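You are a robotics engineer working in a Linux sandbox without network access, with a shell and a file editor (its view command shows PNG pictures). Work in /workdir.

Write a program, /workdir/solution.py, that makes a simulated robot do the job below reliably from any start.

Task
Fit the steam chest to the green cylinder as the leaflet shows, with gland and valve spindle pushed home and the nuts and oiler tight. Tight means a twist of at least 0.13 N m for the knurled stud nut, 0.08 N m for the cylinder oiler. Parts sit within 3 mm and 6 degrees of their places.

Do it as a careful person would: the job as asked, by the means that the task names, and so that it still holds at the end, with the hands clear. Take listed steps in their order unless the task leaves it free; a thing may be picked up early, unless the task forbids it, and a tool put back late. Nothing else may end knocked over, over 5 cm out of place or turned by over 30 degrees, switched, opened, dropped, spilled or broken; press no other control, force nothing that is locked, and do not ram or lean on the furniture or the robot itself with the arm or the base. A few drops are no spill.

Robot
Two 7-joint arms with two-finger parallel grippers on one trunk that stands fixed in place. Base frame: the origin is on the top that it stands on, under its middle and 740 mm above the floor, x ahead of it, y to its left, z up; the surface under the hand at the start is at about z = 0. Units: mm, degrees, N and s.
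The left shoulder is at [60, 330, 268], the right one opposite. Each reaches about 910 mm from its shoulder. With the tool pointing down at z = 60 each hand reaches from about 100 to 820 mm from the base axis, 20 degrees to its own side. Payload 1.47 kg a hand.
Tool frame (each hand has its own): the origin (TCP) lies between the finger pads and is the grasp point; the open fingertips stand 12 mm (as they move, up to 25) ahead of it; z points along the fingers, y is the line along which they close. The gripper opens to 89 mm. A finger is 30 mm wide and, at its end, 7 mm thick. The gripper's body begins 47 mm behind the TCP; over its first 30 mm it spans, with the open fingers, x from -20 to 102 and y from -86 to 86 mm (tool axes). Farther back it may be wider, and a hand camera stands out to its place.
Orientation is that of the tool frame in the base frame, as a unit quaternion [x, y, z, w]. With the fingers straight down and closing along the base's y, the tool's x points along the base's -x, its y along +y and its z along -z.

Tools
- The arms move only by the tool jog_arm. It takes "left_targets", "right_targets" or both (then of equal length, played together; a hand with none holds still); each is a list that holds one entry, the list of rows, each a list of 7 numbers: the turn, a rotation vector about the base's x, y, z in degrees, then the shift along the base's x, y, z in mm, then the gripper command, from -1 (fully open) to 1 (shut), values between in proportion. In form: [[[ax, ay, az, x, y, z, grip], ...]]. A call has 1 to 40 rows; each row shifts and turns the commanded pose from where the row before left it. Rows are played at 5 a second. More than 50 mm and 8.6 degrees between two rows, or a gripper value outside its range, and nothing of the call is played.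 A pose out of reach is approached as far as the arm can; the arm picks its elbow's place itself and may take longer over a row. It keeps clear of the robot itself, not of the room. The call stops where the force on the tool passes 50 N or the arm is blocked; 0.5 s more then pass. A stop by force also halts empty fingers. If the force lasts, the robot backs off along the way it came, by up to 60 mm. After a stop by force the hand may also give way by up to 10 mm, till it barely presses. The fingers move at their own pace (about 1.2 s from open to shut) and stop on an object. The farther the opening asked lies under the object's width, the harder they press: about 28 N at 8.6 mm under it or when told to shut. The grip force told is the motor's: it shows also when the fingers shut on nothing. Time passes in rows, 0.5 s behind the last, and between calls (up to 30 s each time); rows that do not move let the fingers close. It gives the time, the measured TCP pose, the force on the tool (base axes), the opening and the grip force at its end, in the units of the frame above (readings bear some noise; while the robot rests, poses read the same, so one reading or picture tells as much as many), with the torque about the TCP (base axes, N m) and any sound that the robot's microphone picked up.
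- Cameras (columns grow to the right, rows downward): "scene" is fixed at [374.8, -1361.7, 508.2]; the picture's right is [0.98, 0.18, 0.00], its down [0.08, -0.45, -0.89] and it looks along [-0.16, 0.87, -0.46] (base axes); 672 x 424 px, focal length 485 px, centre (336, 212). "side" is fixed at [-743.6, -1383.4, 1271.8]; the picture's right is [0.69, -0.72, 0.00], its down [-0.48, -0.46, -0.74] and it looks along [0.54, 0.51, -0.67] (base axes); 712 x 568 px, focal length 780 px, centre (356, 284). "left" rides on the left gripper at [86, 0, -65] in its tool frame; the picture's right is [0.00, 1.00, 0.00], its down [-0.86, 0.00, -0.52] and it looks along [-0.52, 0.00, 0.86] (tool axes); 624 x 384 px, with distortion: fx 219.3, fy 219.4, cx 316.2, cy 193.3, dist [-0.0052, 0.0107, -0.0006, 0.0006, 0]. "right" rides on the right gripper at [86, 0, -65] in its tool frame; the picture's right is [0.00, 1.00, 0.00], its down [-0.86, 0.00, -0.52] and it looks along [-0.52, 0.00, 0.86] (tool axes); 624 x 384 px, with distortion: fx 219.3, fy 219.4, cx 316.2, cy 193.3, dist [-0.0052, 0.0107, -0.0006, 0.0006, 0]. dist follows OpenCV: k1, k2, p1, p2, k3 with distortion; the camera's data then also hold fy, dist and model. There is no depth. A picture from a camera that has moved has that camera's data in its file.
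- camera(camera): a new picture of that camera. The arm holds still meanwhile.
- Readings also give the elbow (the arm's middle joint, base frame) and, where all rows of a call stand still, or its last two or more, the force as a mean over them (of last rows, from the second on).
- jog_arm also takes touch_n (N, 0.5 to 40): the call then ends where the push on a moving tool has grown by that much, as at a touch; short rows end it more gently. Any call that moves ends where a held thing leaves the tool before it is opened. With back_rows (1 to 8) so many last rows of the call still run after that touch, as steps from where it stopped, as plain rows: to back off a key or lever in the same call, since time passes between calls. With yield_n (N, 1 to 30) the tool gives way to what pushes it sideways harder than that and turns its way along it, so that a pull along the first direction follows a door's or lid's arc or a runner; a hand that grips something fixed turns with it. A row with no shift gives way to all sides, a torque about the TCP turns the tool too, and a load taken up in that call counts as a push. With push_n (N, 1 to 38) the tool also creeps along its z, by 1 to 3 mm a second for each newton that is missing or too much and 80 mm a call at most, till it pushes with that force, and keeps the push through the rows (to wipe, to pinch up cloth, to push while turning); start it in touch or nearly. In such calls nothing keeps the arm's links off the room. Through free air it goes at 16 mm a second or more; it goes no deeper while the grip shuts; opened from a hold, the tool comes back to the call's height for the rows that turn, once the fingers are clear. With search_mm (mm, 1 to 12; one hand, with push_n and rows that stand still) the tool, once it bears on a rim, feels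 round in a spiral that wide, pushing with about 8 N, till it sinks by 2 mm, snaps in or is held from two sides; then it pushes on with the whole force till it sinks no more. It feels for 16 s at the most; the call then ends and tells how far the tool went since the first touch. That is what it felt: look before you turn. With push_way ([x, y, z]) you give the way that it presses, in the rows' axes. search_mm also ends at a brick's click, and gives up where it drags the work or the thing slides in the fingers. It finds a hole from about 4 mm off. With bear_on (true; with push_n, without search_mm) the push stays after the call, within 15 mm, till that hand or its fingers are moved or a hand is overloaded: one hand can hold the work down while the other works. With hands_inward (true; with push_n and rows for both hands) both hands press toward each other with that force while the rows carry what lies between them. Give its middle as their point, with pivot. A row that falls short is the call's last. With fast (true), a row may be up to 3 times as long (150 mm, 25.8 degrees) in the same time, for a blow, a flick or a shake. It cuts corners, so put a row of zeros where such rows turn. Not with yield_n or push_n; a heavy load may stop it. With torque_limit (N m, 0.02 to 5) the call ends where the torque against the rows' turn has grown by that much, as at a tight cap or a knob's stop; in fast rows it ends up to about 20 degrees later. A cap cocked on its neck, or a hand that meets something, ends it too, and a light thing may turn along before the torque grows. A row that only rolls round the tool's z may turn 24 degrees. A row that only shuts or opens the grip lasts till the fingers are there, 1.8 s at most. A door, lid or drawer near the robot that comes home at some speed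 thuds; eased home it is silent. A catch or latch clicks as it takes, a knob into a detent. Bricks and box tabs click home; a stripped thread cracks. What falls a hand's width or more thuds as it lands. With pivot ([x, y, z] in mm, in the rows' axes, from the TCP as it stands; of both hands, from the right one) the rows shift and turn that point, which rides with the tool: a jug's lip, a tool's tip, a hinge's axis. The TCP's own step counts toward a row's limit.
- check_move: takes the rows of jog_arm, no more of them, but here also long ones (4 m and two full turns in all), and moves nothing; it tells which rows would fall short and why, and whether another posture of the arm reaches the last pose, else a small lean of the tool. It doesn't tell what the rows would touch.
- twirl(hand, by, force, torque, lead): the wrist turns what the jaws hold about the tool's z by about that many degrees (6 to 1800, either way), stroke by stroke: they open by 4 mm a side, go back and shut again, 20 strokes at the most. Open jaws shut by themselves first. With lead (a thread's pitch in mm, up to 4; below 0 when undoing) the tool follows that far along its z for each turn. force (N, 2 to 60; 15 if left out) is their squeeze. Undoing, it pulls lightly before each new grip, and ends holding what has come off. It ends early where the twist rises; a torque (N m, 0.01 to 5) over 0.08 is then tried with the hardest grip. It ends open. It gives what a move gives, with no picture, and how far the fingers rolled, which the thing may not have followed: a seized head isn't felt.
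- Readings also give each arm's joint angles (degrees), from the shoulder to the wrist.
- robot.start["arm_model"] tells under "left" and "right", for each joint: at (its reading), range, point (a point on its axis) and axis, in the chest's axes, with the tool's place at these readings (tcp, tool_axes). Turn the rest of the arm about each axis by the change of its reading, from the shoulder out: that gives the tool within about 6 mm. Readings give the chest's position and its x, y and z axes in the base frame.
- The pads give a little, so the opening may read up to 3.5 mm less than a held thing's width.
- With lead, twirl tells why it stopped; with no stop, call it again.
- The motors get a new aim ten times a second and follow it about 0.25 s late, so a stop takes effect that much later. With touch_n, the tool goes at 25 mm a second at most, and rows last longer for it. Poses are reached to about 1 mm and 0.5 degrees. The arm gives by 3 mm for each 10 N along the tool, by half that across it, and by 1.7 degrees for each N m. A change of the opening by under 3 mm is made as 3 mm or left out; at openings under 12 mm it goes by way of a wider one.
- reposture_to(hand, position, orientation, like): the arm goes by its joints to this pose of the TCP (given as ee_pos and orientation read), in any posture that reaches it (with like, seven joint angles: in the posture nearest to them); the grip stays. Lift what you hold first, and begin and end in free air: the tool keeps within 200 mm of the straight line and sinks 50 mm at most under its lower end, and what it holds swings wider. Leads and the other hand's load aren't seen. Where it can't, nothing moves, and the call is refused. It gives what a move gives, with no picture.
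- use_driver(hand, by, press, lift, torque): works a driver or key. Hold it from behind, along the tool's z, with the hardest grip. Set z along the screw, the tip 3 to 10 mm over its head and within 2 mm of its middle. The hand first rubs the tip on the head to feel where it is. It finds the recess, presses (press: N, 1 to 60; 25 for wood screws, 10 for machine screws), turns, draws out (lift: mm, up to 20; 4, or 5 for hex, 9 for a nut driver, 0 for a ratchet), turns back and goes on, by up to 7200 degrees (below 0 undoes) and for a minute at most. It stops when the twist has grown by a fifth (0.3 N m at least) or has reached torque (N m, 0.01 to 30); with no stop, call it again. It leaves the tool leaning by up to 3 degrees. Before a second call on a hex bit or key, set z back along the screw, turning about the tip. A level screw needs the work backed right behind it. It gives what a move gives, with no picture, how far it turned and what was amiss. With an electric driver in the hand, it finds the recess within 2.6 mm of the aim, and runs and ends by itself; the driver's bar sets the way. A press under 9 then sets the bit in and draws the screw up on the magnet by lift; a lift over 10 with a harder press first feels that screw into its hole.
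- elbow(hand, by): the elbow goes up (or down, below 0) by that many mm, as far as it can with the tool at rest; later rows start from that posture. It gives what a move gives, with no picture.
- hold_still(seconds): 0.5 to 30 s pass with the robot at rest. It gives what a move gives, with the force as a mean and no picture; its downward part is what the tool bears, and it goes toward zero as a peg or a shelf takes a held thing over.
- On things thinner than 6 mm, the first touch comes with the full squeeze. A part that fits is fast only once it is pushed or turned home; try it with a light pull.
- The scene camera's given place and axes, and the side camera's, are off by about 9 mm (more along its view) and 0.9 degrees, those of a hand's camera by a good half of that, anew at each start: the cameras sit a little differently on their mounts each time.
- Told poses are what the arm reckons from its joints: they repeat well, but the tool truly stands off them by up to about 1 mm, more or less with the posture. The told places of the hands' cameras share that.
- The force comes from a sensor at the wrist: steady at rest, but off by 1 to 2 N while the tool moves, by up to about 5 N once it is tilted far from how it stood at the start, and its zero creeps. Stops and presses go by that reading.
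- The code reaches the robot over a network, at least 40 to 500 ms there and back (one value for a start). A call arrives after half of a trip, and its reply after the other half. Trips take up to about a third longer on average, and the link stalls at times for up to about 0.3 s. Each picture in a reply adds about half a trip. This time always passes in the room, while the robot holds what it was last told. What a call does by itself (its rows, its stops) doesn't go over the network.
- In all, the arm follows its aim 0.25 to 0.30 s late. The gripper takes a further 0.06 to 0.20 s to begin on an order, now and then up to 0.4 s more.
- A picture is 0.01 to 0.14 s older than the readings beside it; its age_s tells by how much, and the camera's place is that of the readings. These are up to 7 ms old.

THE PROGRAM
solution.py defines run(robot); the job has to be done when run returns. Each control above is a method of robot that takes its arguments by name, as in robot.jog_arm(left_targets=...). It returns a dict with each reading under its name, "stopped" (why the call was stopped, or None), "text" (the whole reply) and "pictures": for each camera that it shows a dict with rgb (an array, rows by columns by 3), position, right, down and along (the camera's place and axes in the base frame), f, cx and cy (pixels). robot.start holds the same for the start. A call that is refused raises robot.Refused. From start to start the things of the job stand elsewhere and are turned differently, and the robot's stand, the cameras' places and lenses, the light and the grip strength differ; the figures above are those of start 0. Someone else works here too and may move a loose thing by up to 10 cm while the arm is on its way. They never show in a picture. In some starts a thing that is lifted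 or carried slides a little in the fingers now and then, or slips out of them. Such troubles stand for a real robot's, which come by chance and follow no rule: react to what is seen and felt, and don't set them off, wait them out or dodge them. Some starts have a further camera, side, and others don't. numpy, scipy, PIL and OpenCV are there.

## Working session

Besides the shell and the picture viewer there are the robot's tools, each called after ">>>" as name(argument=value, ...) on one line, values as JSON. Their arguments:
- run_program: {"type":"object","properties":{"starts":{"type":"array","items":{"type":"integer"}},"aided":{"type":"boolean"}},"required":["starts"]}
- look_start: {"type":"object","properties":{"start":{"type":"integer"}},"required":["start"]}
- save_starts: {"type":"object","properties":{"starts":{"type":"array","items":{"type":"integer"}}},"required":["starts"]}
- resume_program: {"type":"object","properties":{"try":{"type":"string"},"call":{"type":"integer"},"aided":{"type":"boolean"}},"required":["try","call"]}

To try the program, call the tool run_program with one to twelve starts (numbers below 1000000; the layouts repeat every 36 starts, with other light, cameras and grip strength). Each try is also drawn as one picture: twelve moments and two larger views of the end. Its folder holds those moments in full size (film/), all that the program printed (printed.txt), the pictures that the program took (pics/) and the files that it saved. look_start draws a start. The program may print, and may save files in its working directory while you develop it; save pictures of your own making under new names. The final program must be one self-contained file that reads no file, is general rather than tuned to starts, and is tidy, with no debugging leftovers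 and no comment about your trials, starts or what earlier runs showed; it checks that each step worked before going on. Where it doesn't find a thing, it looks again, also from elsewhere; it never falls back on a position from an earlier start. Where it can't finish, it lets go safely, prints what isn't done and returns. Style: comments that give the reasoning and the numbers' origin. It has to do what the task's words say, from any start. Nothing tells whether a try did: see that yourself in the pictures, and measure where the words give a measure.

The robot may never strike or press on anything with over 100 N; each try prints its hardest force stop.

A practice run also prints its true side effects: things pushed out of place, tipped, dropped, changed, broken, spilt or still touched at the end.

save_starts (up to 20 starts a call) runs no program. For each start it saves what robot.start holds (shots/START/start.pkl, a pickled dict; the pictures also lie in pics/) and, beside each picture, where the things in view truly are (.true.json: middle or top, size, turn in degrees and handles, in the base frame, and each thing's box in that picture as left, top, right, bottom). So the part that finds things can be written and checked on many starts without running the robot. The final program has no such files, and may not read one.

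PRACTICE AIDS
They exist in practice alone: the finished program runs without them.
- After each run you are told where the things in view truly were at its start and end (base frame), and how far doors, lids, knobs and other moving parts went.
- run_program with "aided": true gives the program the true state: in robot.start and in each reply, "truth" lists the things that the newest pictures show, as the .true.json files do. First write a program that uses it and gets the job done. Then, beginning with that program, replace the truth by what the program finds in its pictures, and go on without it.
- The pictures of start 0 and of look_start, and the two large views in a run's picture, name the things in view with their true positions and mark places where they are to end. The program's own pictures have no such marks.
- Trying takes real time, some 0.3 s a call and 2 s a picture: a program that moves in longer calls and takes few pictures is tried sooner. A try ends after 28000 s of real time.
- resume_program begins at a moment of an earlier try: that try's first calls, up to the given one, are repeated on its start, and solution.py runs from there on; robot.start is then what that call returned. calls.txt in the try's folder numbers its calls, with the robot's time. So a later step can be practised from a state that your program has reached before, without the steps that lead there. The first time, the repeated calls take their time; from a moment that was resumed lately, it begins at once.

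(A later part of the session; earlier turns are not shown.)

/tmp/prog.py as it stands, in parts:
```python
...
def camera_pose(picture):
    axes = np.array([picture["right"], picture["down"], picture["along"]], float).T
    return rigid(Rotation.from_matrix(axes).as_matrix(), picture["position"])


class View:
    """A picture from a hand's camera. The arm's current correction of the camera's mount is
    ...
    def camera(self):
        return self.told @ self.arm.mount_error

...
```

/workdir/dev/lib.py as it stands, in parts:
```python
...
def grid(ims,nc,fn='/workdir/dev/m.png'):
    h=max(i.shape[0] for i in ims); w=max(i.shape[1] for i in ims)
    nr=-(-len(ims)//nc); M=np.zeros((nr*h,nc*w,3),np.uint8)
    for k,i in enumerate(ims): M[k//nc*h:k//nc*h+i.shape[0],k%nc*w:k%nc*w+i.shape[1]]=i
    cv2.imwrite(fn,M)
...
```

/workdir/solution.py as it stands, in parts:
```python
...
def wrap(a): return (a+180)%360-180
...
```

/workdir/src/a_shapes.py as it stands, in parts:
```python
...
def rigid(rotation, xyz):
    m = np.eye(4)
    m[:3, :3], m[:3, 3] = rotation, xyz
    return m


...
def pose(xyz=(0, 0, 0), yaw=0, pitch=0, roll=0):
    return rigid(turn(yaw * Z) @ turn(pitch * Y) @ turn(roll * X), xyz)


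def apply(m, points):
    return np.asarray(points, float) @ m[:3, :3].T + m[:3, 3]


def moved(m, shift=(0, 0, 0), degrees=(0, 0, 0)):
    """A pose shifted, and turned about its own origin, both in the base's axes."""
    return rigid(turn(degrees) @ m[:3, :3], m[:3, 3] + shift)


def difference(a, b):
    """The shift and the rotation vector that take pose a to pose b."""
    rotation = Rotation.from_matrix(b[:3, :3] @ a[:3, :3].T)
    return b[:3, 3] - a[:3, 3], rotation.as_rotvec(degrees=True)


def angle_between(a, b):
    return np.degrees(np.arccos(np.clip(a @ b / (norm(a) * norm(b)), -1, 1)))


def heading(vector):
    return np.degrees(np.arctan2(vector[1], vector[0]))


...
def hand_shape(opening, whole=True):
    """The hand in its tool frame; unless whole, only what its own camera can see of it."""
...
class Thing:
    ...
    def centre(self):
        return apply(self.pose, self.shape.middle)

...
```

View /workdir/dev/m.png

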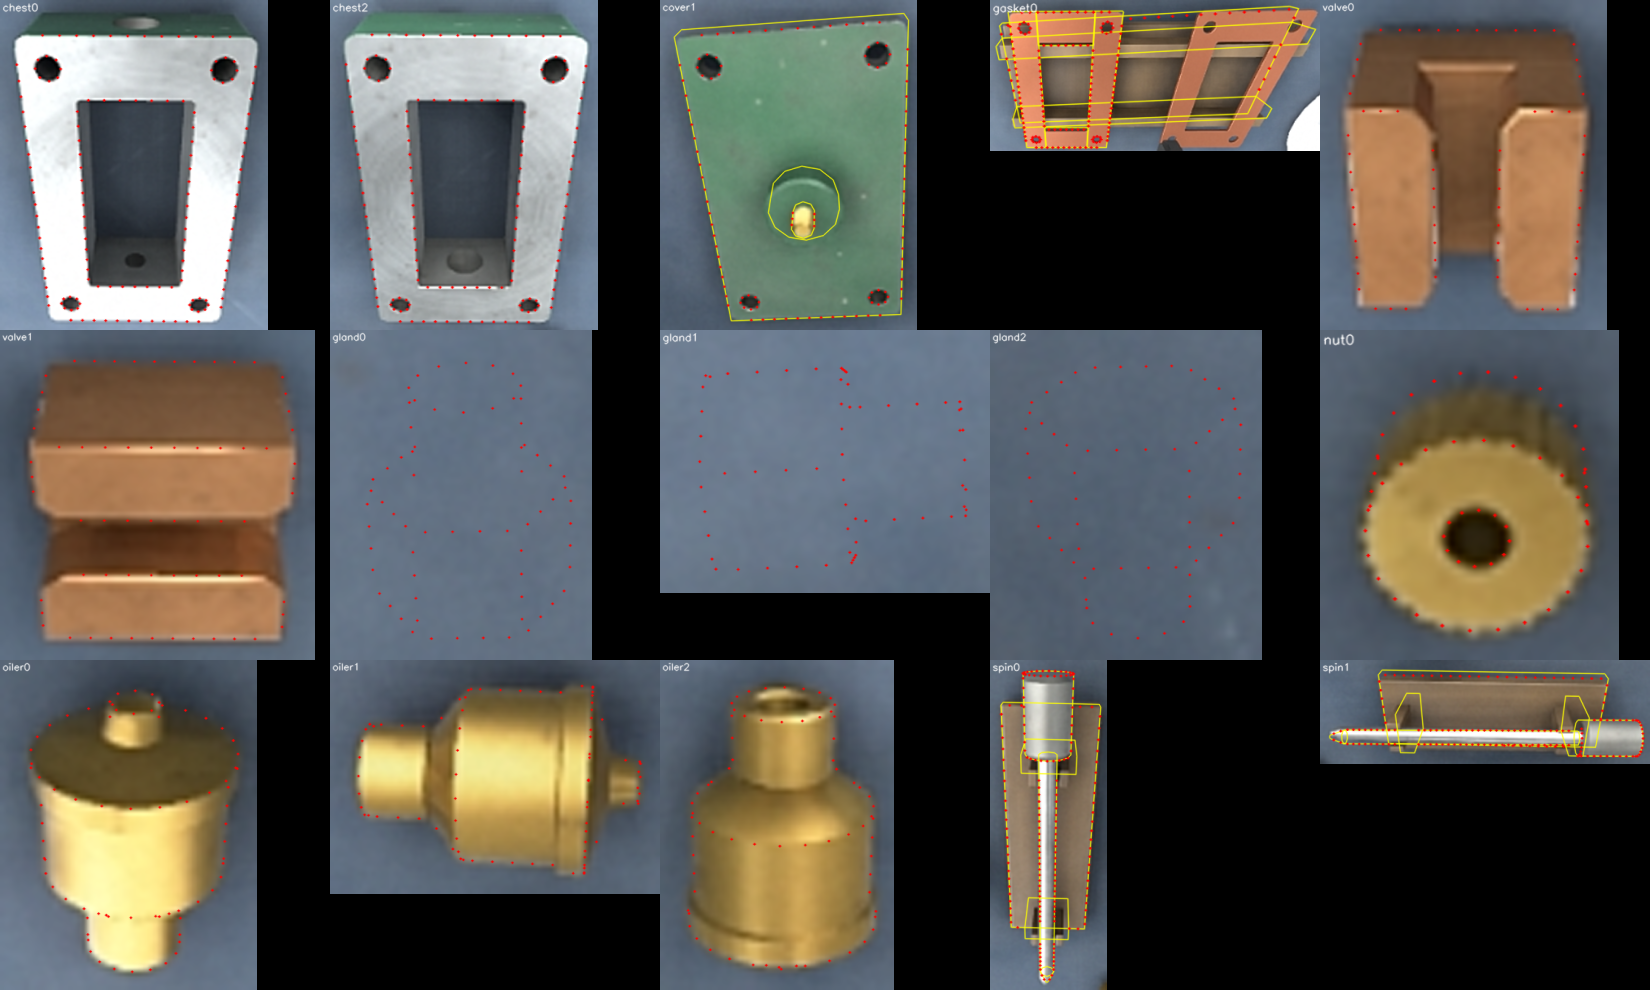

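```bash
cd /workdir; cat runs/0*/printed.txt | grep -oE " t [0-9.]+ [A-Za-z].*" | sed -E 's/ t [0-9.]+ //; s/[0-9.]+/N/g' | cut -c1-230 | sort | uniq -c | sort -rn | head -30; cat runs/0*/printed.txt | grep -oE "\['[a-zA-Z].*" | grep -v "\[(" | sed -E 's/[0-9.]+/N/g' | cut -c1-250 | sort | uniq -c | sort -rn | head -20
```

```text
     45 None []
     15 stopped in row N (left hand): the force on the tool changed by as much as was asked; the commanded pose now lies on the row's line, as far along as the tool got ["stopped in row N (left hand): the force on the tool changed by as m
      8 stopped in row N (right hand): the force on the tool changed by as much as was asked; the commanded pose now l []
      5 stopped in row N (right hand): the force on the tool changed by as much as was asked; the  []
      5 stopped in row N (left hand): the force on the tool changed by as much as was asked; the c []
      4 stopped in row N (left hand): the force on the tool changed by as much as was asked; the commanded pose now li []
      3 stopped in row N (right hand): the force on the tool changed by as much as was asked; the []
      3 stopped in row N (right hand): the force on the tool changed by as much as was asked (hand []
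      2 the twist at the wrist rose to the torque asked for ['fingers rolled: N', 'strokes: N']
      2 stopped in row N (right hand): the held thing left the tool; the commanded pose is now the measured one []
      1 stopped in row N (right hand): the force on the tool changed by as much as was asked; the commanded pose now  []
      1 stopped in row N (right hand): the force on the tool changed by as much as was asked (han []
      1 stopped in row N (right hand): it sank and bears again, or is held from two sides; the commanded pose is now t ['the right tool went since the first touch: [-N, -N, -N]']
      1 stopped in row N (left hand): the held thing left the tool; the commanded pose is now the measured one ['stops so far: N, the hardest at N N']
      1 stopped in row N (left hand): the force on the tool passed its limit at N N (the readings are from after the ['stops so far: N, the hardest at N N']
      1 stopped in row N (left hand): the force on the tool passed its limit at N N (the readings are from after the  ['stops so far: N, the hardest at N N']
      1 stopped in row N (left hand): the force on the tool changed by as much as was asked; the  []
      1 stopped in row N (left hand): it sank and bears again, or is held from two sides; the commanded pose is now the measured one ['the left tool went since the first touch: [-N, N, -N]', 'stopped in row N (left hand): it sank and bear
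      1 it turns too hard, or the strokes slip, at about N N m ['fingers rolled: N', 'strokes: N']
     45 ['stops so far: N, the hardest at N N']
      8 ['fingers rolled: N', 'strokes: N']
      5 ['chest axes: [[N, N, N], [N, N, N], [N, N, N]]', 'fingers rolled: N', 'strokes: N']
      3 ['stopped', 'every row is in reach', 'truth', 'pictures'] every row is in reach
      2 ['taken']
      2 ['fingers rolled: N', 'strokes: N', 'stopped: the twist at the wrist rose to the torque asked for']
      1 ['the right tool went since the first touch: [-N, -N, -N]']
      1 ['the left tool went since the first touch: [-N, N, -N]', 'stopped in row N (left hand): it sank and bears again, or is held from two sides; the commanded pose is now the measured one']
      1 ['stopped', 'text', 'clock', 'left_ee_pos', 'left_orientation', 'left_force', 'left_wrist_torque', 'left_width', 'left_grasp_force', 'left_joint angles', 'left_elbow', 'right_ee_pos', 'right_orientation', 'right_force', 'right_wrist_torque', 'right_w
      1 ['stopped', 'right hand would fall short', 'truth', 'pictures'] right hand would fall short: row N, N (row N: the arm would meet the robot's body; short by N mm and N degrees; another posture of the arm reaches the last pose)
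      1 ['stopped', 'right hand would fall short', 'truth', 'pictures'] right hand would fall short: row N (row N: the arm would meet the robot's body; short by N mm and N degrees; no clear posture reaches the last pose from here)
      1 ['stopped', 'right hand would fall short', 'truth', 'pictures'] right hand would fall short: row N (row N: the arm would meet the robot's body; short by N mm and N degrees; another posture of the arm reaches the last pose)
      1 ['stopped', 'right hand would fall short', 'truth', 'pictures'] right hand would fall short: row N (row N: the arm is stretched; short by N mm and N degrees; no clear posture reaches the last pose from here)
      1 ['fingers rolled: N', 'strokes: N', 'stopped: it turns too hard, or the strokes slip, at about N N m']
```

```bash
cd /workdir/src; cat > d_motion.py <<'E'


# ------------------------------------------------------------------------------------------
# Moving the arms
# ------------------------------------------------------------------------------------------
class Setback(Exception):
    """A step did not go as planned. It may be tried again."""


class Dropped(Setback):
    """What the hand held has left the fingers."""


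DOWN = pose(pitch=180)


def tool_pose(xyz, yaw, lean=0, roll=0):
    """Fingers down. At yaw 0 the camera is on the side of -x; a lean lowers the camera."""
    return pose(xyz, yaw, -lean, roll) @ DOWN


def attitude(tool):
    """Yaw, lean and roll, as tool_pose takes them."""
    return Rotation.from_matrix((tool @ DOWN)[:3, :3]).as_euler("ZYX", degrees=True) * (1, -1, 1)


class Ground:
    """The height of all that stands on the bench, on a millimetre grid. The hands come from
    above, so this is all that is needed to keep them clear."""
    CORNER, SIZE = np.array([-300, -1300]), np.array([1200, 2600])
    RING = np.array([(0, 0)] + [(np.cos(a), np.sin(a)) for a in np.arange(8) * np.pi / 4])

    def __init__(self, things, heights=None):
        self.z = np.zeros(self.SIZE, np.float32)
        solids = [apply(t.pose, corners) for t in things for _, corners, _ in t.shape.solids]
        for corners in sorted(solids, key=lambda c: c[:, 2].max()):
            cells = ((corners[:, :2] - self.CORNER)[:, ::-1] * 16).astype(np.int32)
            cv2.fillConvexPoly(self.z, cv2.convexHull(cells), corners[:, 2].max(), shift=4)
        if heights is not None:
            np.maximum(self.z, heights, out=self.z)

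    def height(self, points, margin=0):
        """The greatest height within margin of each point."""
        cells = points[..., None, :2] + margin * self.RING - self.CORNER + 0.5
        i, j = np.moveaxis(np.clip(cells, 0, self.SIZE - 1).astype(int), -1, 0)
        return self.z[i, j].max(-1)

    def room(self, points, margin):
        """How far the points may sink, if they keep margin away from things sideways."""
        return float((points[:, 2] - self.height(points, margin)).min())


class Arm:
    CRUISE = 200        # an empty hand's height: 25 mm of finger and 15 to spare over the oiler

    def __init__(self, robot, side):
        self.robot, self.side, self.reply = robot, side, robot.start
        model = robot.start["arm_model"][side]
        self.shoulder = np.add(robot.start["chest position"], model["point"][0])
        self.roll_sign = np.sign(np.dot(model["axis"][6], model["tool_axes"][2]))
        self.told_mount = inv(self.tool) @ camera_pose(robot.start["pictures"][side])
        self.mount_error = np.eye(4)
        self.aim, self.landings = self.tool, 1      # the pose that the motors were last told
        self.opening = FULL_OPENING
        self.holding = self.in_hand = None          # a Thing, and its pose in the tool frame
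        self.parked = self.calibrated = False

    @property
    def tool(self):
        rotation = Rotation.from_quat(self.reply[self.side + "_orientation"]).as_matrix()
        return rigid(rotation, self.reply[self.side + "_ee_pos"])

    @property
    def width(self):
        return self.reply[self.side + "_width"]

    @property
    def force(self):
        return np.array(self.reply[self.side + "_force"], float)

    @property
    def twist(self):
        """The torque on the tool about its own z."""
        return float(np.dot(self.reply[self.side + "_wrist_torque"], self.tool[:3, 2]))

    @property
    def roll(self):
        """The last joint's angle, counted about the tool's z."""
        return self.roll_sign * self.reply[self.side + "_joint angles"][6]

    def look(self):
        return View(self.robot.camera(camera=self.side)["pictures"][self.side], self)

    def rows(self, start, poses, step, angle):
        grip = float(np.clip(1 - 2 * self.opening / FULL_OPENING, -1, 1))
        rows = []
        for a, b in zip([start] + poses, poses):
            shift, degrees = difference(a, b)
            count = max(1, int(np.ceil(max(norm(shift) / step, norm(degrees) / angle) - 1e-6)))
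            rows += [[*map(float, np.r_[degrees, shift] / count), grip]] * count
        return rows

    def take_reply(self, reply, touching):
        """Keep track of the commanded pose. The joints move in steps, so single readings
        scatter by 0.3 mm about it; in free air their running mean tells it better."""
        self.reply, self.parked = reply, False
        shift, degrees = difference(self.aim, self.tool)
        fell_short = not touching and (norm(shift) > 4 or norm(degrees) > 2)
        if reply["stopped"] or fell_short:
            self.aim, self.landings = self.tool, 0
        elif not touching:
            self.landings = min(self.landings + 1, 5)
            self.aim = moved(self.aim, shift / self.landings, degrees / self.landings)
        if self.holding:
            self.holding.pose = self.tool @ self.in_hand
            if "left the tool" in (reply["stopped"] or ""):
                raise Dropped(f"the {self.holding.kind} slipped out of the fingers")
        if "passed its limit" in (reply["stopped"] or ""):
            raise Setback("the hand met something")
        if fell_short and not reply["stopped"]:
            raise Setback("the arm fell short of its aim")

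    def move(self, *poses, step=40, angle=8, touching=False, **options):
        """Go through the poses in straight lines. Returns why the call ended early, or None."""
        rows = self.rows(self.aim, list(poses), step, angle)
        for first in range(0, len(rows), 40):
            for row in rows[first:first + 40]:
                self.aim = moved(self.aim, row[3:6], row[:3])
            reply = self.robot.jog_arm(**{self.side + "_targets": [rows[first:first + 40]]},
                                       **options)
            self.take_reply(reply, touching)
            if reply["stopped"]:
                return reply["stopped"]
        return None

    def shift(self, by, **options):
        return self.move(moved(self.aim, by), **options)

    def grip(self, opening):
        self.opening = float(np.clip(opening, 0, FULL_OPENING))
        self.move(self.aim, touching=True)

    def can_follow(self, poses):
        """Ask the robot whether the arm reaches all of these poses, one after the other."""
        for step in (60, 120, 240):     # check_move takes long rows, but no more than 40
            kept = [self.aim]
            for here, following in zip(poses, poses[1:]):
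                (shift, degrees), onward = difference(kept[-1], here), difference(here, following)
                corner = min(norm(shift), norm(onward[0])) > 3 and \
                    angle_between(shift, onward[0]) > 50
                if corner or norm(shift) + 2 * norm(degrees) > step:
                    kept.append(here)
            if len(kept) <= 40:
                rows = self.rows(self.aim, kept[1:] + poses[-1:], 1e4, 180)
                try:
                    reply = self.robot.check_move(**{self.side + "_targets": [rows]})
                except self.robot.Refused:
                    return False
                return "fall short" not in reply["text"]
        return False

    def usual_roll(self, tool):
        """About where the last joint stands at a pose, with the elbow up."""
        return wrap(heading(tool[:3, 3] - self.shoulder) + 180 - attitude(tool)[0])

    def out_in_the_open(self, place):
        """A place moved ahead until the hand can turn freely there: 260 mm from the arm's
        own column, 200 mm from the other arm's and from the pole at the origin."""
        place = np.array(place, float)
        x, y = self.shoulder[:2]
        for column_x, column_y, radius in ((x, y, 260), (x, -y, 200), (0, 0, 200)):
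            if abs(place[1] - column_y) < radius:
                place[0] = max(place[0], column_x + np.sqrt(radius ** 2
                                                            - (place[1] - column_y) ** 2))
        return place

    def routes(self, start, roll, goal, ground, body, cruise=0):
        """Ways from start to goal, one for each way round that the wrist may have: each is a
        list of poses and the wrist's roll at its end. The hand leaves the columns before it
        turns, and keeps its body (points in the tool frame) 15 mm clear of the ground."""
        a, b = (np.r_[m[:3, 3], attitude(m)] for m in (start, goal))
        usual = roll + wrap(self.usual_roll(start) - roll)
        swing = wrap(heading(b[:3] - self.shoulder) - heading(a[:3] - self.shoulder))
        final = self.usual_roll(goal)
        finals = [f for f in (final, final - 360 * np.sign(final)) if abs(f) < 215]
        for final in sorted(finals, key=lambda f: abs(f - usual) * (abs(f) < 185) + 9 * abs(f)
                            * (abs(f) >= 185)):
            b[3] = a[3] + swing - (final - usual)
            turning = abs(b[3] - a[3]) > 30
            stops, open_legs = [a, b], []
            if turning or norm(b[:2] - a[:2]) > 110:
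                leave, enter = self.out_in_the_open(a), self.out_in_the_open(b)
                upright = [g * (1, 1, 1, 1, 0, 0) if turning and abs(g[4]) > 20 else g
                           for g in (leave, enter)]
                stops, open_legs = [a, leave, *upright, enter, b], [1, 2, 3]
            places, in_the_open = [a], [False]
            for leg, (p, q) in enumerate(zip(stops, stops[1:])):
                count = int(np.ceil(max(norm((q - p)[:2]) / 36, norm((q - p)[3:]) / 7.6)))
                for t in np.arange(1, count + 1) / max(count, 1):
                    place = p + (q - p) * t
                    places.append(self.out_in_the_open(place) if leg in open_legs else place)
                    in_the_open.append(leg in open_legs)
            places = np.array(places)
            places[:, 2] = self.heights(places, np.array(in_the_open), a[2], b[2], ground, body,
                                        cruise)
            poses = [tool_pose(p[:3], *p[3:]) for p in places]
            yield poses[int(places[0, 2] < a[2] + 1):] + [goal] * int(
                places[-1, 2] > b[2] + 0.01 or len(places) == 1), final

    @staticmethod
    def heights(places, in_the_open, first, last, ground, body, cruise):
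        """The tool's height along a way. The arm cuts corners by some 30 mm, so it rises that
        much ahead of a high thing, and it does not dip between two of them."""
        run = np.r_[0, np.cumsum(norm(np.diff(places[:, :2], axis=0), axis=1))]
        needed = np.array([15 - ground.room(apply(tool_pose(p[:3] * (1, 1, 0), *p[3:]), body), 15)
                           for p in places])
        apart = np.abs(run[:, None] - run)
        z = (needed - 1.5 * np.maximum(apart - 36, 0)).max(1)
        z[[0, -1]] = needed[[0, -1]]
        climb = np.minimum(first + 1.5 * run, last + 1.5 * (run[-1] - run))
        z = np.maximum(z, np.where(in_the_open, np.minimum(climb, cruise), 0))
        z = np.maximum(z, np.maximum(first - 1.2 * run, last - 1.2 * (run[-1] - run)))
        return np.minimum(np.maximum.accumulate(z), np.maximum.accumulate(z[::-1])[::-1])

    def body(self, load=None):
        """Points on the hand, and on a load (a Thing in the tool frame)."""
        points = hand_shape(round(self.opening)).skin
        if load is None and self.holding:
            load = self.holding.at(self.in_hand)
        return points if load is None else np.vstack([points, apply(load.pose, load.shape.skin)])

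    def travel(self, goal, ground, then=()):
        """Go to a pose over whatever lies between; False if the arm can't, or can't go on to
        the poses in then. A load is carried low, so that it can't fall far."""
        cruise = 0 if self.holding else self.CRUISE
        for poses, _ in self.routes(self.aim, self.roll, goal, ground, self.body(), cruise):
            if self.can_follow(poses + list(then)):
                stopped = self.move(*poses, step=49, angle=8.5)
                if stopped:
                    raise Setback(stopped)
                return True
        return False

    def strain(self, tool):
        """How awkward a pose is likely to be for this arm; infinite if it is out of reach.
        The last joint lies 247 mm behind the TCP and reaches 724 mm from the shoulder."""
        wrist = apply(tool, (0, 0, -247)) - self.shoulder
        radius = norm(wrist[:2])
        stretch = np.hypot(radius - 76, wrist[2]) + 76
        if stretch > 730 or radius < 150:
            return np.inf
        return (0.3 * max(0, 250 - radius) + 0.3 * max(0, stretch - 620) + 0.02 * radius
                + 0.6 * max(0, abs(self.usual_roll(tool)) - 140))
E
cat > /workdir/dev/shim.py <<'E'


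# ---- dev shim ----
import pickle, time as _time, os as _os
np.set_printoptions(precision=2, suppress=True, linewidth=170)
def ps(m): return np.r_[m[:3,3],Rotation.from_matrix(m[:3,:3]).as_euler('ZYX',degrees=True)]
def tp(m): return np.r_[m[:3,3],attitude(m)]
KIND={'green cylinder':'cylinder','copper gasket':'gasket','slide valve':'valve','steam chest':'chest','brass gland':'gland','valve spindle':'spindle','chest cover':'cover','knurled stud nut':'nut','cylinder oiler':'oiler','gasket rack':'rack','spindle rest':'rest'}
def from_truth(t):
    k=KIND.get(t['name'])
    if not k: return None
    R=pose(yaw=t['yaw'])
    if k=='oiler' and t['tilt']>45: R=pose(yaw=t['yaw']+180,pitch=86)
    mid=SHAPES[k].middle if k!='cylinder' else np.array([19,0,65])
    R[:3,3]=np.array(t['centre'])-R[:3,:3]@mid
    return Thing(k,R)
class Spy:
    def __init__(s,r):
        s.r=r; s.start=r.start; s.Refused=r.Refused; s.n=0; s.log=open('log.txt','w'); s.truth=r.start.get('truth',[]); s.clock=0; s.t0=_time.time(); s.arms={}; s.npic=0
    def note(s,*a): print(*a,file=s.log,flush=True)
    def __getattr__(s,name):
        f=getattr(s.r,name)
        def call(**k):
            s.n+=1
            try: r=f(**k)
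            except s.Refused as e:
                s.note(s.n,name,'REFUSED',e); raise
            s.clock=r.get('clock',s.clock)
            if r.get('truth'): s.truth=r['truth']
            h=k.get('hand') or k.get('camera') or ('left' if 'left_targets' in k else 'right')
            o={a:(np.round(b,2).tolist() if not isinstance(b,(str,bool)) else b) for a,b in k.items() if 'targets' not in a and a not in('hand','camera')}
            if name=='camera':
                a=s.arms.get(h); s.npic+=1
                d={'picture':r['pictures'][h],'truth':r.get('truth'),'side':h}
                if a: d.update(width=a.width,told_mount=a.told_mount,mount_error=a.mount_error,holding=a.holding and a.holding.kind,in_hand=a.in_hand)
                j=getattr(s,'job',None)
                if j: d['things']=[(t.kind,t.pose,t.seat) for t in j.things]
                ok,png=cv2.imencode('.png',d['picture']['rgb']); d['picture']=dict(d['picture'],rgb=png)
                pickle.dump(d,open('v%04d.pkl'%s.n,'wb')); s.note(s.n,'camera',h)
            elif name=='check_move': s.note(s.n,'check',h,len(k[h+'_targets'][0]),r['text'][:170].replace('\n',' '))
            elif h+'_ee_pos' in r:
                m=rigid(Rotation.from_quat(r[h+'_orientation']).as_matrix(),r[h+'_ee_pos']); a=s.arms.get(h)
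                ex=[l for l in r['text'].split('\n') if not l.startswith(('left','right','chest','clock','stopped','stops so','joints allow'))]
                s.note(s.n,'%.0fs'%s.clock,name[:5],h[0],len(k[h+'_targets'][0]) if h+'_targets' in k else '',o or '',tp(m).round(1),'e',(m[:3,3]-a.aim[:3,3]).round(1) if a else '','F',r[h+'_force'],'T',r[h+'_wrist_torque'],'w',r[h+'_width'],'J7',r[h+'_joint angles'][6],(r['stopped'] or '')[:100],ex or '')
            return r
        return call
E
cat > /workdir/dev/t34.py <<'E'
def run(robot):
    spy=Spy(robot); A={h:Arm(spy,h) for h in ('left','right')}; spy.arms=A
    g=Ground([]); seen={}
    def look(a):
        v=a.look()
        for t in spy.truth:
            x=from_truth(t)
            if x: seen[(x.kind,tuple(t['centre']))]=x
        return v
    def park(a):
        if not a.parked:
            print('park',a.travel(tool_pose((160,np.sign(a.shoulder[1])*690,300),180+np.sign(a.shoulder[1])*60),g)); a.parked=True
    park(A['right'])
    for h,s in (('left',1),('right',-1)):
        a=A[h]
        for y in (115,345,575,805):
            cyl=[t for t in seen.values() if t.kind=='cylinder']
            if y>400 and cyl and abs(s*y-cyl[0].pose[1,3])>600: continue
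            if y>400 and not cyl and s>0: continue
            print(h,y,a.travel(tool_pose((330,s*y,250),180+s*90,-20),g)); look(a)
        if h=='left': park(a)
    for h in ('right','left'):
        a=A[h]; g=Ground(list(seen.values()))
        c=[t for t in seen.values() if t.kind=='cylinder'][0]
        if norm(c.centre[:2]-a.shoulder[:2])>620: c=min([t for t in seen.values() if t.kind in('gasket','chest','cover')],key=lambda t:abs(norm(t.centre[:2]-a.shoulder[:2])-400))
        az=heading(c.centre-a.shoulder); top=160 if c.kind=='cylinder' else c.centre[2]+100
        for yaw,side in ((90,-40),(90,40),(180,0),(270,0)):
            p=tool_pose((*c.pose[:2,3],top),az+yaw)@pose((-10,side,0)); print('cal',c.kind,a.travel(p,g)); look(a)
        for t in list(seen.values()):
            r=norm(t.centre[:2]-a.shoulder[:2])
            if t.kind in('gland','valve','spindle','oiler','chest','cover') and (t.centre[1]>0)==(h=='left'):
                for lean in (0,20,35):
                    p=tool_pose((*t.centre[:2],95),heading(t.centre-a.shoulder)+180+(40 if lean==0 else 0),lean)
                    if a.travel(p,g): look(a); break
        park(a)
    print('real',_time.time()-spy.t0)
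E
cd /workdir; cat src/*.py dev/shim.py dev/t34.py > solution.py; python -c "import solution"
```

```text
(no output)
```

>>> run_program(starts=[0,2], aided=true)

```text
start 0: the program crashed; ended at 13 s after 5 calls; force stops 0; side effects: none; picture: runs/034_start0/film.png
truly, at the start (base frame, mm): copper gasket middle [180.0, -193.0, 21.0], turned -80.0 degrees; steam chest middle [90.0, -546.0, 13.0], turned -114.0 degrees; slide valve middle [175.0, -475.0, 11.0], turned 32.0 degrees; brass gland middle [203.0, -331.0, 10.0], turned 115.0 degrees; valve spindle middle [117.0, -686.0, 25.0], turned -117.0 degrees; copper gasket middle [274.0, -177.0, 21.0], turned -80.0 degrees; chest cover middle [373.0, -343.0, 13.0], turned 100.0 degrees; cylinder oiler middle [68.0, -787.0, 12.0], turned 15.0 degrees; knurled stud nut middle [373.0, -879.0, 6.0], turned -91.0 degrees; knurled stud nut middle [186.0, -572.0, 6.0], turned -175.0 degrees; knurled stud nut middle [353.0, -837.0, 6.0], turned 57.0 degrees; knurled stud nut middle [269.0, -718.0, 6.0], turned -98.0 degrees; spindle rest middle [115.0, -688.0, 14.0], turned -117.0 degrees; knurled hub nut middle [441.0, 65.0, 6.0], turned -90.0 degrees; domed hub cap middle [381.0, 5.0, 12.0], turned -90.0 degrees; flanged axle bush middle [356.0, 80.0, 26.0], turned -90.0 degrees
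truly, at the end (base frame, mm): copper gasket middle [180.0, -193.0, 21.0], turned -80.0 degrees; steam chest middle [90.0, -546.0, 13.0], turned -114.0 degrees; slide valve middle [175.0, -475.0, 11.0], turned 32.0 degrees; brass gland middle [203.0, -331.0, 10.0], turned 115.0 degrees; valve spindle middle [117.0, -686.0, 25.0], turned -117.0 degrees; copper gasket middle [274.0, -177.0, 21.0], turned -80.0 degrees; chest cover middle [373.0, -343.0, 13.0], turned 100.0 degrees; cylinder oiler middle [68.0, -787.0, 12.0], turned 15.0 degrees; knurled stud nut middle [373.0, -879.0, 6.0], turned -91.0 degrees; knurled stud nut middle [186.0, -572.0, 6.0], turned -175.0 degrees; knurled stud nut middle [353.0, -837.0, 6.0], turned 57.0 degrees; knurled stud nut middle [269.0, -718.0, 6.0], turned -98.0 degrees; flanged axle bush middle [356.0, 80.0, 26.0], turned -90.0 degrees; steel spoke middle [256.0, 103.0, 22.0], turned -1.0 degrees; steel spoke middle [256.0, 142.0, 22.0], turned 0.0 degrees; steel spoke middle [256.0, 64.0, 22.0], turned 0.0 degrees
park True
left 115 True
Traceback (most recent call last):
  File "solution.py", line 884, in run
    print(h,y,a.travel(tool_pose((330,s*y,250),180+s*90,-20),g)); look(a)
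                                                                  ~~~~^^^
  File "solution.py", line 869, in look
    v=a.look()
  File "solution.py", line 657, in look
    return View(self.robot.camera(camera=self.side)["pictures"][self.side], self)
                ~~~~~~~~~~~~~~~~~^^^^^^^^^^^^^^^^^^
  File "solution.py", line 855, in call
    if j: d['things']=[(t.kind,t.pose,t.seat) for t in j.things]
                                                       ^^^^^^^^
AttributeError: 'function' object has no attribute 'things'

start 2: the program crashed; ended at 13 s after 5 calls; force stops 0; side effects: none; picture: runs/034_start2/film.png
truly, at the start (base frame, mm): copper gasket middle [154.0, 67.0, 21.0], turned -100.0 degrees; steam chest middle [117.0, -194.0, 13.0], turned -13.0 degrees; slide valve middle [453.0, 2.0, 11.0], turned -2.0 degrees; brass gland middle [323.0, -354.0, 10.0], turned 119.0 degrees; valve spindle middle [205.0, -475.0, 25.0], turned -109.0 degrees; copper gasket middle [249.0, 50.0, 21.0], turned -100.0 degrees; chest cover middle [429.0, -310.0, 13.0], turned -108.0 degrees; cylinder oiler middle [382.0, -403.0, 12.0], turned 152.0 degrees; knurled stud nut middle [109.0, -398.0, 6.0], turned 63.0 degrees; knurled stud nut middle [387.0, -48.0, 6.0], turned 86.0 degrees; knurled stud nut middle [463.0, -526.0, 6.0], turned 104.0 degrees; knurled stud nut middle [71.0, -519.0, 6.0], turned 10.0 degrees; spindle rest middle [204.0, -477.0, 14.0], turned -109.0 degrees; green cylinder middle [296.0, -204.0, 65.0], turned -90.0 degrees; leaflet middle [600.0, -211.0, 133.0], turned -88.0 degrees; gasket rack middle [202.0, 58.0, 10.0], turned -100.0 degrees
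truly, at the end (base frame, mm): copper gasket middle [154.0, 67.0, 21.0], turned -100.0 degrees; steam chest middle [117.0, -194.0, 13.0], turned -13.0 degrees; slide valve middle [453.0, 2.0, 11.0], turned -2.0 degrees; brass gland middle [323.0, -354.0, 10.0], turned 119.0 degrees; valve spindle middle [205.0, -475.0, 25.0], turned -109.0 degrees; copper gasket middle [249.0, 50.0, 21.0], turned -100.0 degrees; chest cover middle [429.0, -310.0, 13.0], turned -108.0 degrees; cylinder oiler middle [382.0, -403.0, 12.0], turned 152.0 degrees; knurled stud nut middle [109.0, -398.0, 6.0], turned 63.0 degrees; knurled stud nut middle [387.0, -48.0, 6.0], turned 86.0 degrees; knurled stud nut middle [463.0, -526.0, 6.0], turned 104.0 degrees; knurled stud nut middle [71.0, -519.0, 6.0], turned 10.0 degrees; gasket rack middle [202.0, 58.0, 10.0], turned -100.0 degrees; domed hub cap middle [381.0, 305.0, 12.0], turned -90.0 degrees; steel spoke middle [256.0, 325.0, 22.0], turned 1.0 degrees; idler gear middle [131.0, -840.0, 19.0], turned -73.0 degrees
park True
left 115 True
Traceback (most recent call last):
  File "solution.py", line 884, in run
    print(h,y,a.travel(tool_pose((330,s*y,250),180+s*90,-20),g)); look(a)
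                                                                  ~~~~^^^
  File "solution.py", line 869, in look
    v=a.look()
  File "solution.py", line 657, in look
    return View(self.robot.camera(camera=self.side)["pictures"][self.side], self)
                ~~~~~~~~~~~~~~~~~^^^^^^^^^^^^^^^^^^
  File "solution.py", line 855, in call
    if j: d['things']=[(t.kind,t.pose,t.seat) for t in j.things]
                                                       ^^^^^^^^
AttributeError: 'function' object has no attribute 'things'
```

```bash
cd /workdir; ls runs | tail -3; cat runs/*_start0/printed.txt | tr '\n' ';'; cut -c1-210 runs/*_start0/log.txt | grep -v camera | head -70
```

```text
033_start5
034_start0
034_start2
2 4s jog_a r 16  [ 160.1 -690.1  300.2  120.3    0.1    0.2] e [ 0.1 -0.1  0.2] F [-0.1, -0.3, 0.1] T [0.04, -0.02, -0.02] w 88.8 J7 -12.1  
3 check left 13 every row is in reach
4 13s jog_a l 39  [329.4 116.4 250.5 -89.7 -19.9   0.4] e [-0.6  1.4  0.5] F [-0.1, -0.1, -0.4] T [0.02, -0.02, 0.0] w 88.8 J7 135.3  
```

```bash
cd /workdir; sed -i "s/s.arms={}; s.npic=0/s.arms={}; s.npic=0; s.job=None/" dev/shim.py; cat src/*.py dev/shim.py dev/t34.py > solution.py; rm -r runs/034*
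```

```text
(no output)
```

>>> run_program(starts=[0,2,59,98], aided=true)

```text
start 0: the program ran to its end; ended at 107 s after 68 calls; force stops 0; side effects: none; picture: runs/035_start0/film.png
truly, at the start (base frame, mm): copper gasket middle [180.0, -193.0, 21.0], turned -80.0 degrees; steam chest middle [90.0, -546.0, 13.0], turned -114.0 degrees; slide valve middle [175.0, -475.0, 11.0], turned 32.0 degrees; brass gland middle [203.0, -331.0, 10.0], turned 115.0 degrees; valve spindle middle [117.0, -686.0, 25.0], turned -117.0 degrees; copper gasket middle [274.0, -177.0, 21.0], turned -80.0 degrees; chest cover middle [373.0, -343.0, 13.0], turned 100.0 degrees; cylinder oiler middle [68.0, -787.0, 12.0], turned 15.0 degrees; knurled stud nut middle [373.0, -879.0, 6.0], turned -91.0 degrees; knurled stud nut middle [186.0, -572.0, 6.0], turned -175.0 degrees; knurled stud nut middle [353.0, -837.0, 6.0], turned 57.0 degrees; knurled stud nut middle [269.0, -718.0, 6.0], turned -98.0 degrees; spindle rest middle [115.0, -688.0, 14.0], turned -117.0 degrees; knurled hub nut middle [441.0, 65.0, 6.0], turned -90.0 degrees; domed hub cap middle [381.0, 5.0, 12.0], turned -90.0 degrees; flanged axle bush middle [356.0, 80.0, 26.0], turned -90.0 degrees
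truly, at the end (base frame, mm): copper gasket middle [180.0, -193.0, 21.0], turned -80.0 degrees; steam chest middle [90.0, -546.0, 13.0], turned -114.0 degrees; slide valve middle [175.0, -475.0, 11.0], turned 32.0 degrees; brass gland middle [203.0, -331.0, 10.0], turned 115.0 degrees; valve spindle middle [117.0, -686.0, 25.0], turned -117.0 degrees; copper gasket middle [274.0, -177.0, 21.0], turned -80.0 degrees; chest cover middle [373.0, -343.0, 13.0], turned 100.0 degrees; cylinder oiler middle [68.0, -787.0, 12.0], turned 15.0 degrees; knurled stud nut middle [373.0, -879.0, 6.0], turned -91.0 degrees; knurled stud nut middle [186.0, -572.0, 6.0], turned -175.0 degrees; knurled stud nut middle [353.0, -837.0, 6.0], turned 57.0 degrees; knurled stud nut middle [269.0, -718.0, 6.0], turned -98.0 degrees; spindle rest middle [115.0, -688.0, 14.0], turned -117.0 degrees; green cylinder middle [296.0, -504.0, 65.0], turned -90.0 degrees
park True
left 115 True
left 345 True
park True
right 115 True
right 345 True
right 575 True
right 805 True
cal cylinder True
cal cylinder True
cal cylinder True
cal cylinder True
park True
cal gasket True
cal gasket True
cal gasket True
cal gasket True
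park True
real 67.22420072555542

start 2: the program ran to its end; ended at 94 s after 65 calls; force stops 0; side effects: none; picture: runs/035_start2/film.png
truly, at the start (base frame, mm): copper gasket middle [154.0, 67.0, 21.0], turned -100.0 degrees; steam chest middle [117.0, -194.0, 13.0], turned -13.0 degrees; slide valve middle [453.0, 2.0, 11.0], turned -2.0 degrees; brass gland middle [323.0, -354.0, 10.0], turned 119.0 degrees; valve spindle middle [205.0, -475.0, 25.0], turned -109.0 degrees; copper gasket middle [249.0, 50.0, 21.0], turned -100.0 degrees; chest cover middle [429.0, -310.0, 13.0], turned -108.0 degrees; cylinder oiler middle [382.0, -403.0, 12.0], turned 152.0 degrees; knurled stud nut middle [109.0, -398.0, 6.0], turned 63.0 degrees; knurled stud nut middle [387.0, -48.0, 6.0], turned 86.0 degrees; knurled stud nut middle [463.0, -526.0, 6.0], turned 104.0 degrees; knurled stud nut middle [71.0, -519.0, 6.0], turned 10.0 degrees; spindle rest middle [204.0, -477.0, 14.0], turned -109.0 degrees; green cylinder middle [296.0, -204.0, 65.0], turned -90.0 degrees; leaflet middle [600.0, -211.0, 133.0], turned -88.0 degrees; gasket rack middle [202.0, 58.0, 10.0], turned -100.0 degrees
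truly, at the end (base frame, mm): copper gasket middle [154.0, 67.0, 21.0], turned -100.0 degrees; steam chest middle [117.0, -194.0, 13.0], turned -13.0 degrees; slide valve middle [453.0, 2.0, 11.0], turned -2.0 degrees; brass gland middle [323.0, -354.0, 10.0], turned 119.0 degrees; valve spindle middle [205.0, -475.0, 25.0], turned -109.0 degrees; copper gasket middle [249.0, 50.0, 21.0], turned -100.0 degrees; chest cover middle [429.0, -310.0, 13.0], turned -108.0 degrees; cylinder oiler middle [382.0, -403.0, 12.0], turned 152.0 degrees; knurled stud nut middle [109.0, -398.0, 6.0], turned 63.0 degrees; knurled stud nut middle [387.0, -48.0, 6.0], turned 86.0 degrees; knurled stud nut middle [463.0, -526.0, 6.0], turned 104.0 degrees; knurled stud nut middle [71.0, -519.0, 6.0], turned 10.0 degrees; idler gear middle [131.0, -840.0, 19.0], turned -73.0 degrees; double gear middle [6.0, -835.0, 19.0], turned -56.0 degrees; steel spoke middle [256.0, 481.0, 22.0], turned 1.0 degrees; spindle rest middle [204.0, -477.0, 14.0], turned -109.0 degrees
park True
left 115 True
left 345 True
park True
right 115 True
right 345 True
right 575 True
cal cylinder True
cal cylinder True
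cal cylinder True
cal cylinder True
park True
cal cylinder True
cal cylinder True
cal cylinder True
cal cylinder True
park True
real 60.97514319419861

start 59: the program ran to its end; ended at 103 s after 69 calls; force stops 0; side effects: none; picture: runs/035_start59/film.png
truly, at the start (base frame, mm): copper gasket middle [306.0, 271.0, 21.0], turned -94.0 degrees; steam chest middle [194.0, 149.0, 13.0], turned -157.0 degrees; slide valve middle [137.0, 410.0, 11.0], turned 36.0 degrees; brass gland middle [198.0, 61.0, 10.0], turned -43.0 degrees; valve spindle middle [356.0, -166.0, 25.0], turned -98.0 degrees; copper gasket middle [402.0, 264.0, 21.0], turned -94.0 degrees; chest cover middle [361.0, 143.0, 13.0], turned 97.0 degrees; cylinder oiler middle [385.0, 18.0, 12.0], turned -107.0 degrees; knurled stud nut middle [100.0, -105.0, 6.0], turned -109.0 degrees; knurled stud nut middle [299.0, -274.0, 6.0], turned 83.0 degrees; knurled stud nut middle [505.0, -263.0, 6.0], turned 26.0 degrees; knurled stud nut middle [107.0, -252.0, 6.0], turned 48.0 degrees; spindle rest middle [355.0, -169.0, 14.0], turned -98.0 degrees; gasket rack middle [354.0, 267.0, 10.0], turned -94.0 degrees; green cylinder middle [296.0, -4.0, 65.0], turned -90.0 degrees; leaflet middle [559.0, 117.0, 133.0], turned -91.0 degrees
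truly, at the end (base frame, mm): copper gasket middle [306.0, 271.0, 21.0], turned -94.0 degrees; steam chest middle [194.0, 149.0, 13.0], turned -157.0 degrees; slide valve middle [137.0, 410.0, 11.0], turned 36.0 degrees; brass gland middle [198.0, 61.0, 10.0], turned -43.0 degrees; valve spindle middle [356.0, -166.0, 25.0], turned -98.0 degrees; copper gasket middle [402.0, 264.0, 21.0], turned -94.0 degrees; chest cover middle [361.0, 143.0, 13.0], turned 97.0 degrees; cylinder oiler middle [385.0, 18.0, 12.0], turned -107.0 degrees; knurled stud nut middle [100.0, -105.0, 6.0], turned -109.0 degrees; knurled stud nut middle [299.0, -274.0, 6.0], turned 83.0 degrees; knurled stud nut middle [505.0, -263.0, 6.0], turned 26.0 degrees; knurled stud nut middle [107.0, -252.0, 6.0], turned 48.0 degrees; idler gear middle [131.0, -640.0, 19.0], turned -73.0 degrees; steel spoke middle [256.0, 681.0, 22.0], turned 1.0 degrees; steel spoke middle [256.0, 642.0, 22.0], turned 0.0 degrees; steel spoke middle [256.0, 603.0, 22.0], turned -1.0 degrees
park True
left 115 True
left 345 True
left 575 True
park True
right 115 True
right 345 True
right 575 True
cal cylinder True
cal cylinder True
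cal cylinder True
cal cylinder True
park True
cal cylinder True
cal cylinder True
cal cylinder True
cal cylinder True
park True
real 65.2853090763092

start 98: the program ran to its end; ended at 103 s after 65 calls; force stops 0; side effects: none; picture: runs/035_start98/film.png
truly, at the start (base frame, mm): copper gasket middle [251.0, 312.0, 21.0], turned -125.0 degrees; steam chest middle [132.0, 464.0, 13.0], turned -93.0 degrees; slide valve middle [361.0, -93.0, 11.0], turned 133.0 degrees; brass gland middle [491.0, -192.0, 10.0], turned 92.0 degrees; valve spindle middle [271.0, -156.0, 25.0], turned -83.0 degrees; copper gasket middle [329.0, 257.0, 21.0], turned -125.0 degrees; chest cover middle [426.0, 99.0, 13.0], turned -126.0 degrees; cylinder oiler middle [334.0, -179.0, 12.0], turned -169.0 degrees; knurled stud nut middle [454.0, -1.0, 6.0], turned -26.0 degrees; knurled stud nut middle [216.0, 119.0, 6.0], turned 28.0 degrees; knurled stud nut middle [204.0, -150.0, 6.0], turned -136.0 degrees; knurled stud nut middle [215.0, 43.0, 6.0], turned -15.0 degrees; gasket rack middle [290.0, 285.0, 10.0], turned -125.0 degrees; green cylinder middle [296.0, 96.0, 65.0], turned -90.0 degrees; leaflet middle [607.0, 79.0, 133.0], turned -89.0 degrees; spindle rest middle [270.0, -159.0, 14.0], turned -83.0 degrees
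truly, at the end (base frame, mm): copper gasket middle [251.0, 312.0, 21.0], turned -125.0 degrees; steam chest middle [132.0, 464.0, 13.0], turned -93.0 degrees; slide valve middle [361.0, -93.0, 11.0], turned 133.0 degrees; brass gland middle [491.0, -192.0, 10.0], turned 92.0 degrees; valve spindle middle [271.0, -156.0, 25.0], turned -83.0 degrees; copper gasket middle [329.0, 257.0, 21.0], turned -125.0 degrees; chest cover middle [426.0, 99.0, 13.0], turned -126.0 degrees; cylinder oiler middle [334.0, -179.0, 12.0], turned -169.0 degrees; knurled stud nut middle [454.0, -1.0, 6.0], turned -26.0 degrees; knurled stud nut middle [216.0, 119.0, 6.0], turned 28.0 degrees; knurled stud nut middle [204.0, -150.0, 6.0], turned -136.0 degrees; knurled stud nut middle [215.0, 43.0, 6.0], turned -15.0 degrees; idler gear middle [131.0, -540.0, 19.0], turned -73.0 degrees; leaflet middle [425.0, -750.0, 133.0], turned -90.0 degrees; double gear middle [6.0, -535.0, 19.0], turned -56.0 degrees
park True
left 115 True
left 345 True
left 575 True
park True
right 115 True
right 345 True
cal cylinder True
cal cylinder True
cal cylinder True
cal cylinder True
park True
cal cylinder True
cal cylinder True
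cal cylinder True
cal cylinder True
park True
real 63.4896080493927
```

```bash
cd /workdir; ls runs | tail -4; cut -c1-170 runs/*_start0/log.txt | grep -v -e camera -e "every row" | head -50
```

```text
035_start0
035_start2
035_start59
035_start98
2 4s jog_a r 16  [ 160.1 -690.1  300.2  120.3    0.1    0.2] e [ 0.1 -0.1  0.2] F [-0.1, -0.3, 0.1] T [0.04, -0.02, -0.02] w 88.8 J7 -12.1  
4 13s jog_a l 39  [329.4 116.4 250.5 -89.7 -19.9   0.4] e [-0.6  1.4  0.5] F [-0.1, -0.1, -0.4] T [0.02, -0.02, 0.0] w 88.8 J7 135.3  
7 16s jog_a l 7  [329.  346.1 249.4 -90.1 -19.8  -0.3] e [-1.   1.1 -0.6] F [-0.3, -0.1, 0.0] T [0.01, -0.04, 0.0] w 88.8 J7 105.9  
10 19s jog_a l 12  [ 159.7  690.5  300.2 -120.3   -0.1    0.2] e [-0.3  0.5  0.2] F [-0.1, 0.1, -0.1] T [0.0, -0.02, 0.0] w 88.8 J7 22.5  
12 24s jog_a r 19  [ 329.2 -115.5  249.4   90.   -20.3   -0.1] e [-0.8 -0.5 -0.6] F [-0.1, 0.6, 0.8] T [-0.05, -0.02, 0.01] w 88.8 J7 88.0  
15 27s jog_a r 7  [ 329.3 -345.8  250.4   90.1  -20.    -0.1] e [-0.7 -0.8  0.4] F [-0.2, 0.2, 1.0] T [0.01, -0.02, 0.01] w 88.8 J7 61.6  
18 30s jog_a r 7  [ 330.  -574.   249.7   89.7  -19.9   -0.1] e [ 0.   1.  -0.3] F [-0.1, 0.5, 0.8] T [-0.03, -0.01, 0.01] w 88.8 J7 40.5  
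21 34s jog_a r 7  [ 329.6 -804.4  250.7   89.7  -19.9   -0.1] e [-0.4  0.6  0.7] F [0.0, 0.6, 0.6] T [-0.05, 0.0, -0.01] w 88.8 J7 44.3  
24 38s jog_a r 11  [ 334.1 -501.7  159.8   53.5    0.1   -0.1] e [ 0.  -0.9 -0.2] F [-0.1, 0.1, 0.3] T [-0.02, -0.02, 0.0] w 88.8 J7 71.5  
27 40s jog_a r 3  [ 269.9 -453.6  159.8   53.5    0.2   -0.2] e [ 0.1 -0.5 -0.2] F [0.0, 0.1, 0.3] T [-0.02, 0.0, 0.0] w 88.8 J7 68.5  
30 44s jog_a r 13  [ 287.6 -479.2  159.9  143.5    0.2    0.1] e [-0.4 -0.2 -0.1] F [-0.1, -0.1, 0.0] T [0.01, -0.01, 0.0] w 88.8 J7 -8.6  
33 47s jog_a r 12  [ 289.5 -493.9  160.1 -126.8   -0.     0. ] e [-0.5 -0.9  0.1] F [-0.4, 0.1, 0.0] T [-0.02, -0.06, 0.0] w 88.8 J7 -89.0  
36 52s jog_a r 19  [  88.4 -546.9   95.2  137.9   -0.2   -0.2] e [-1.6 -0.9  0.2] F [-0.3, -0.1, 0.1] T [0.0, -0.03, 0.0] w 88.8 J7 -38.1  
39 56s jog_a r 15  [ 173.9 -476.2   95.5  168.4    0.2    0.1] e [-1.1 -1.2  0.5] F [-0.3, 0.5, -0.3] T [-0.06, -0.04, 0.01] w 88.8 J7 -45.1  
42 63s jog_a r 18  [ 204.1 -331.8   96.1 -140.5   -0.3   -0.2] e [ 1.1 -0.8  1.1] F [0.0, -0.3, -0.2] T [0.04, 0.01, -0.01] w 88.8 J7 8.1  
45 68s jog_a r 19  [ 116.2 -687.7   94.6  139.1    0.3   -0. ] e [-0.8 -1.7 -0.4] F [-0.1, 0.2, 0.1] T [-0.04, -0.02, 0.0] w 88.8 J7 14.9  
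48 72s jog_a r 16  [ 373.  -344.2   95.5 -142.4    0.2   -0.1] e [ 0.  -1.2  0.5] F [-0.1, 0.0, -0.2] T [-0.02, -0.01, 0.0] w 88.8 J7 10.8  
51 77s jog_a r 19  [  67.3 -788.5   94.5  131.    -0.1   -0.3] e [-0.7 -1.5 -0.5] F [0.0, 0.1, -0.2] T [-0.03, -0.01, 0.0] w 88.8 J7 9.8  
54 81s jog_a r 9  [ 159.7 -690.8  300.   120.     0.     0.2] e [-0.3 -0.8  0. ] F [0.0, 0.2, 0.0] T [-0.04, -0.01, 0.0] w 88.8 J7 38.2  
56 89s jog_a l 33  [ 197.7 -230.1  121.    12.6   -0.1   -0.2] e [-1.  -0.3  0. ] F [-0.1, -0.2, -0.2] T [0.04, -0.01, 0.0] w 88.8 J7 -102.0  
59 91s jog_a l 3  [ 179.9 -152.   121.1   12.6   -0.1   -0.2] e [-0.9 -0.2  0.1] F [0.1, -0.4, -0.2] T [0.07, 0.01, 0.0] w 88.8 J7 -98.4  
62 95s jog_a l 13  [ 177.5 -183.2  121.3  103.1   -0.1   -0.1] e [-0.3  0.1  0.3] F [-0.1, -0.2, 0.1] T [0.04, -0.01, 0.0] w 88.8 J7 -13.1  
65 99s jog_a l 16  [ 170.8 -195.2  120.8 -167.    -0.3    0. ] e [ 0.5  0.  -0.2] F [0.2, -0.4, 0.0] T [0.07, 0.03, 0.0] w 88.8 J7 69.4  
68 107s jog_a l 33  [ 159.4  689.6  300.9 -120.3   -0.1   -0.1] e [-0.6 -0.4  0.9] F [-0.2, -0.1, 0.0] T [0.04, -0.04, -0.01] w 88.8 J7 -25.1  
```

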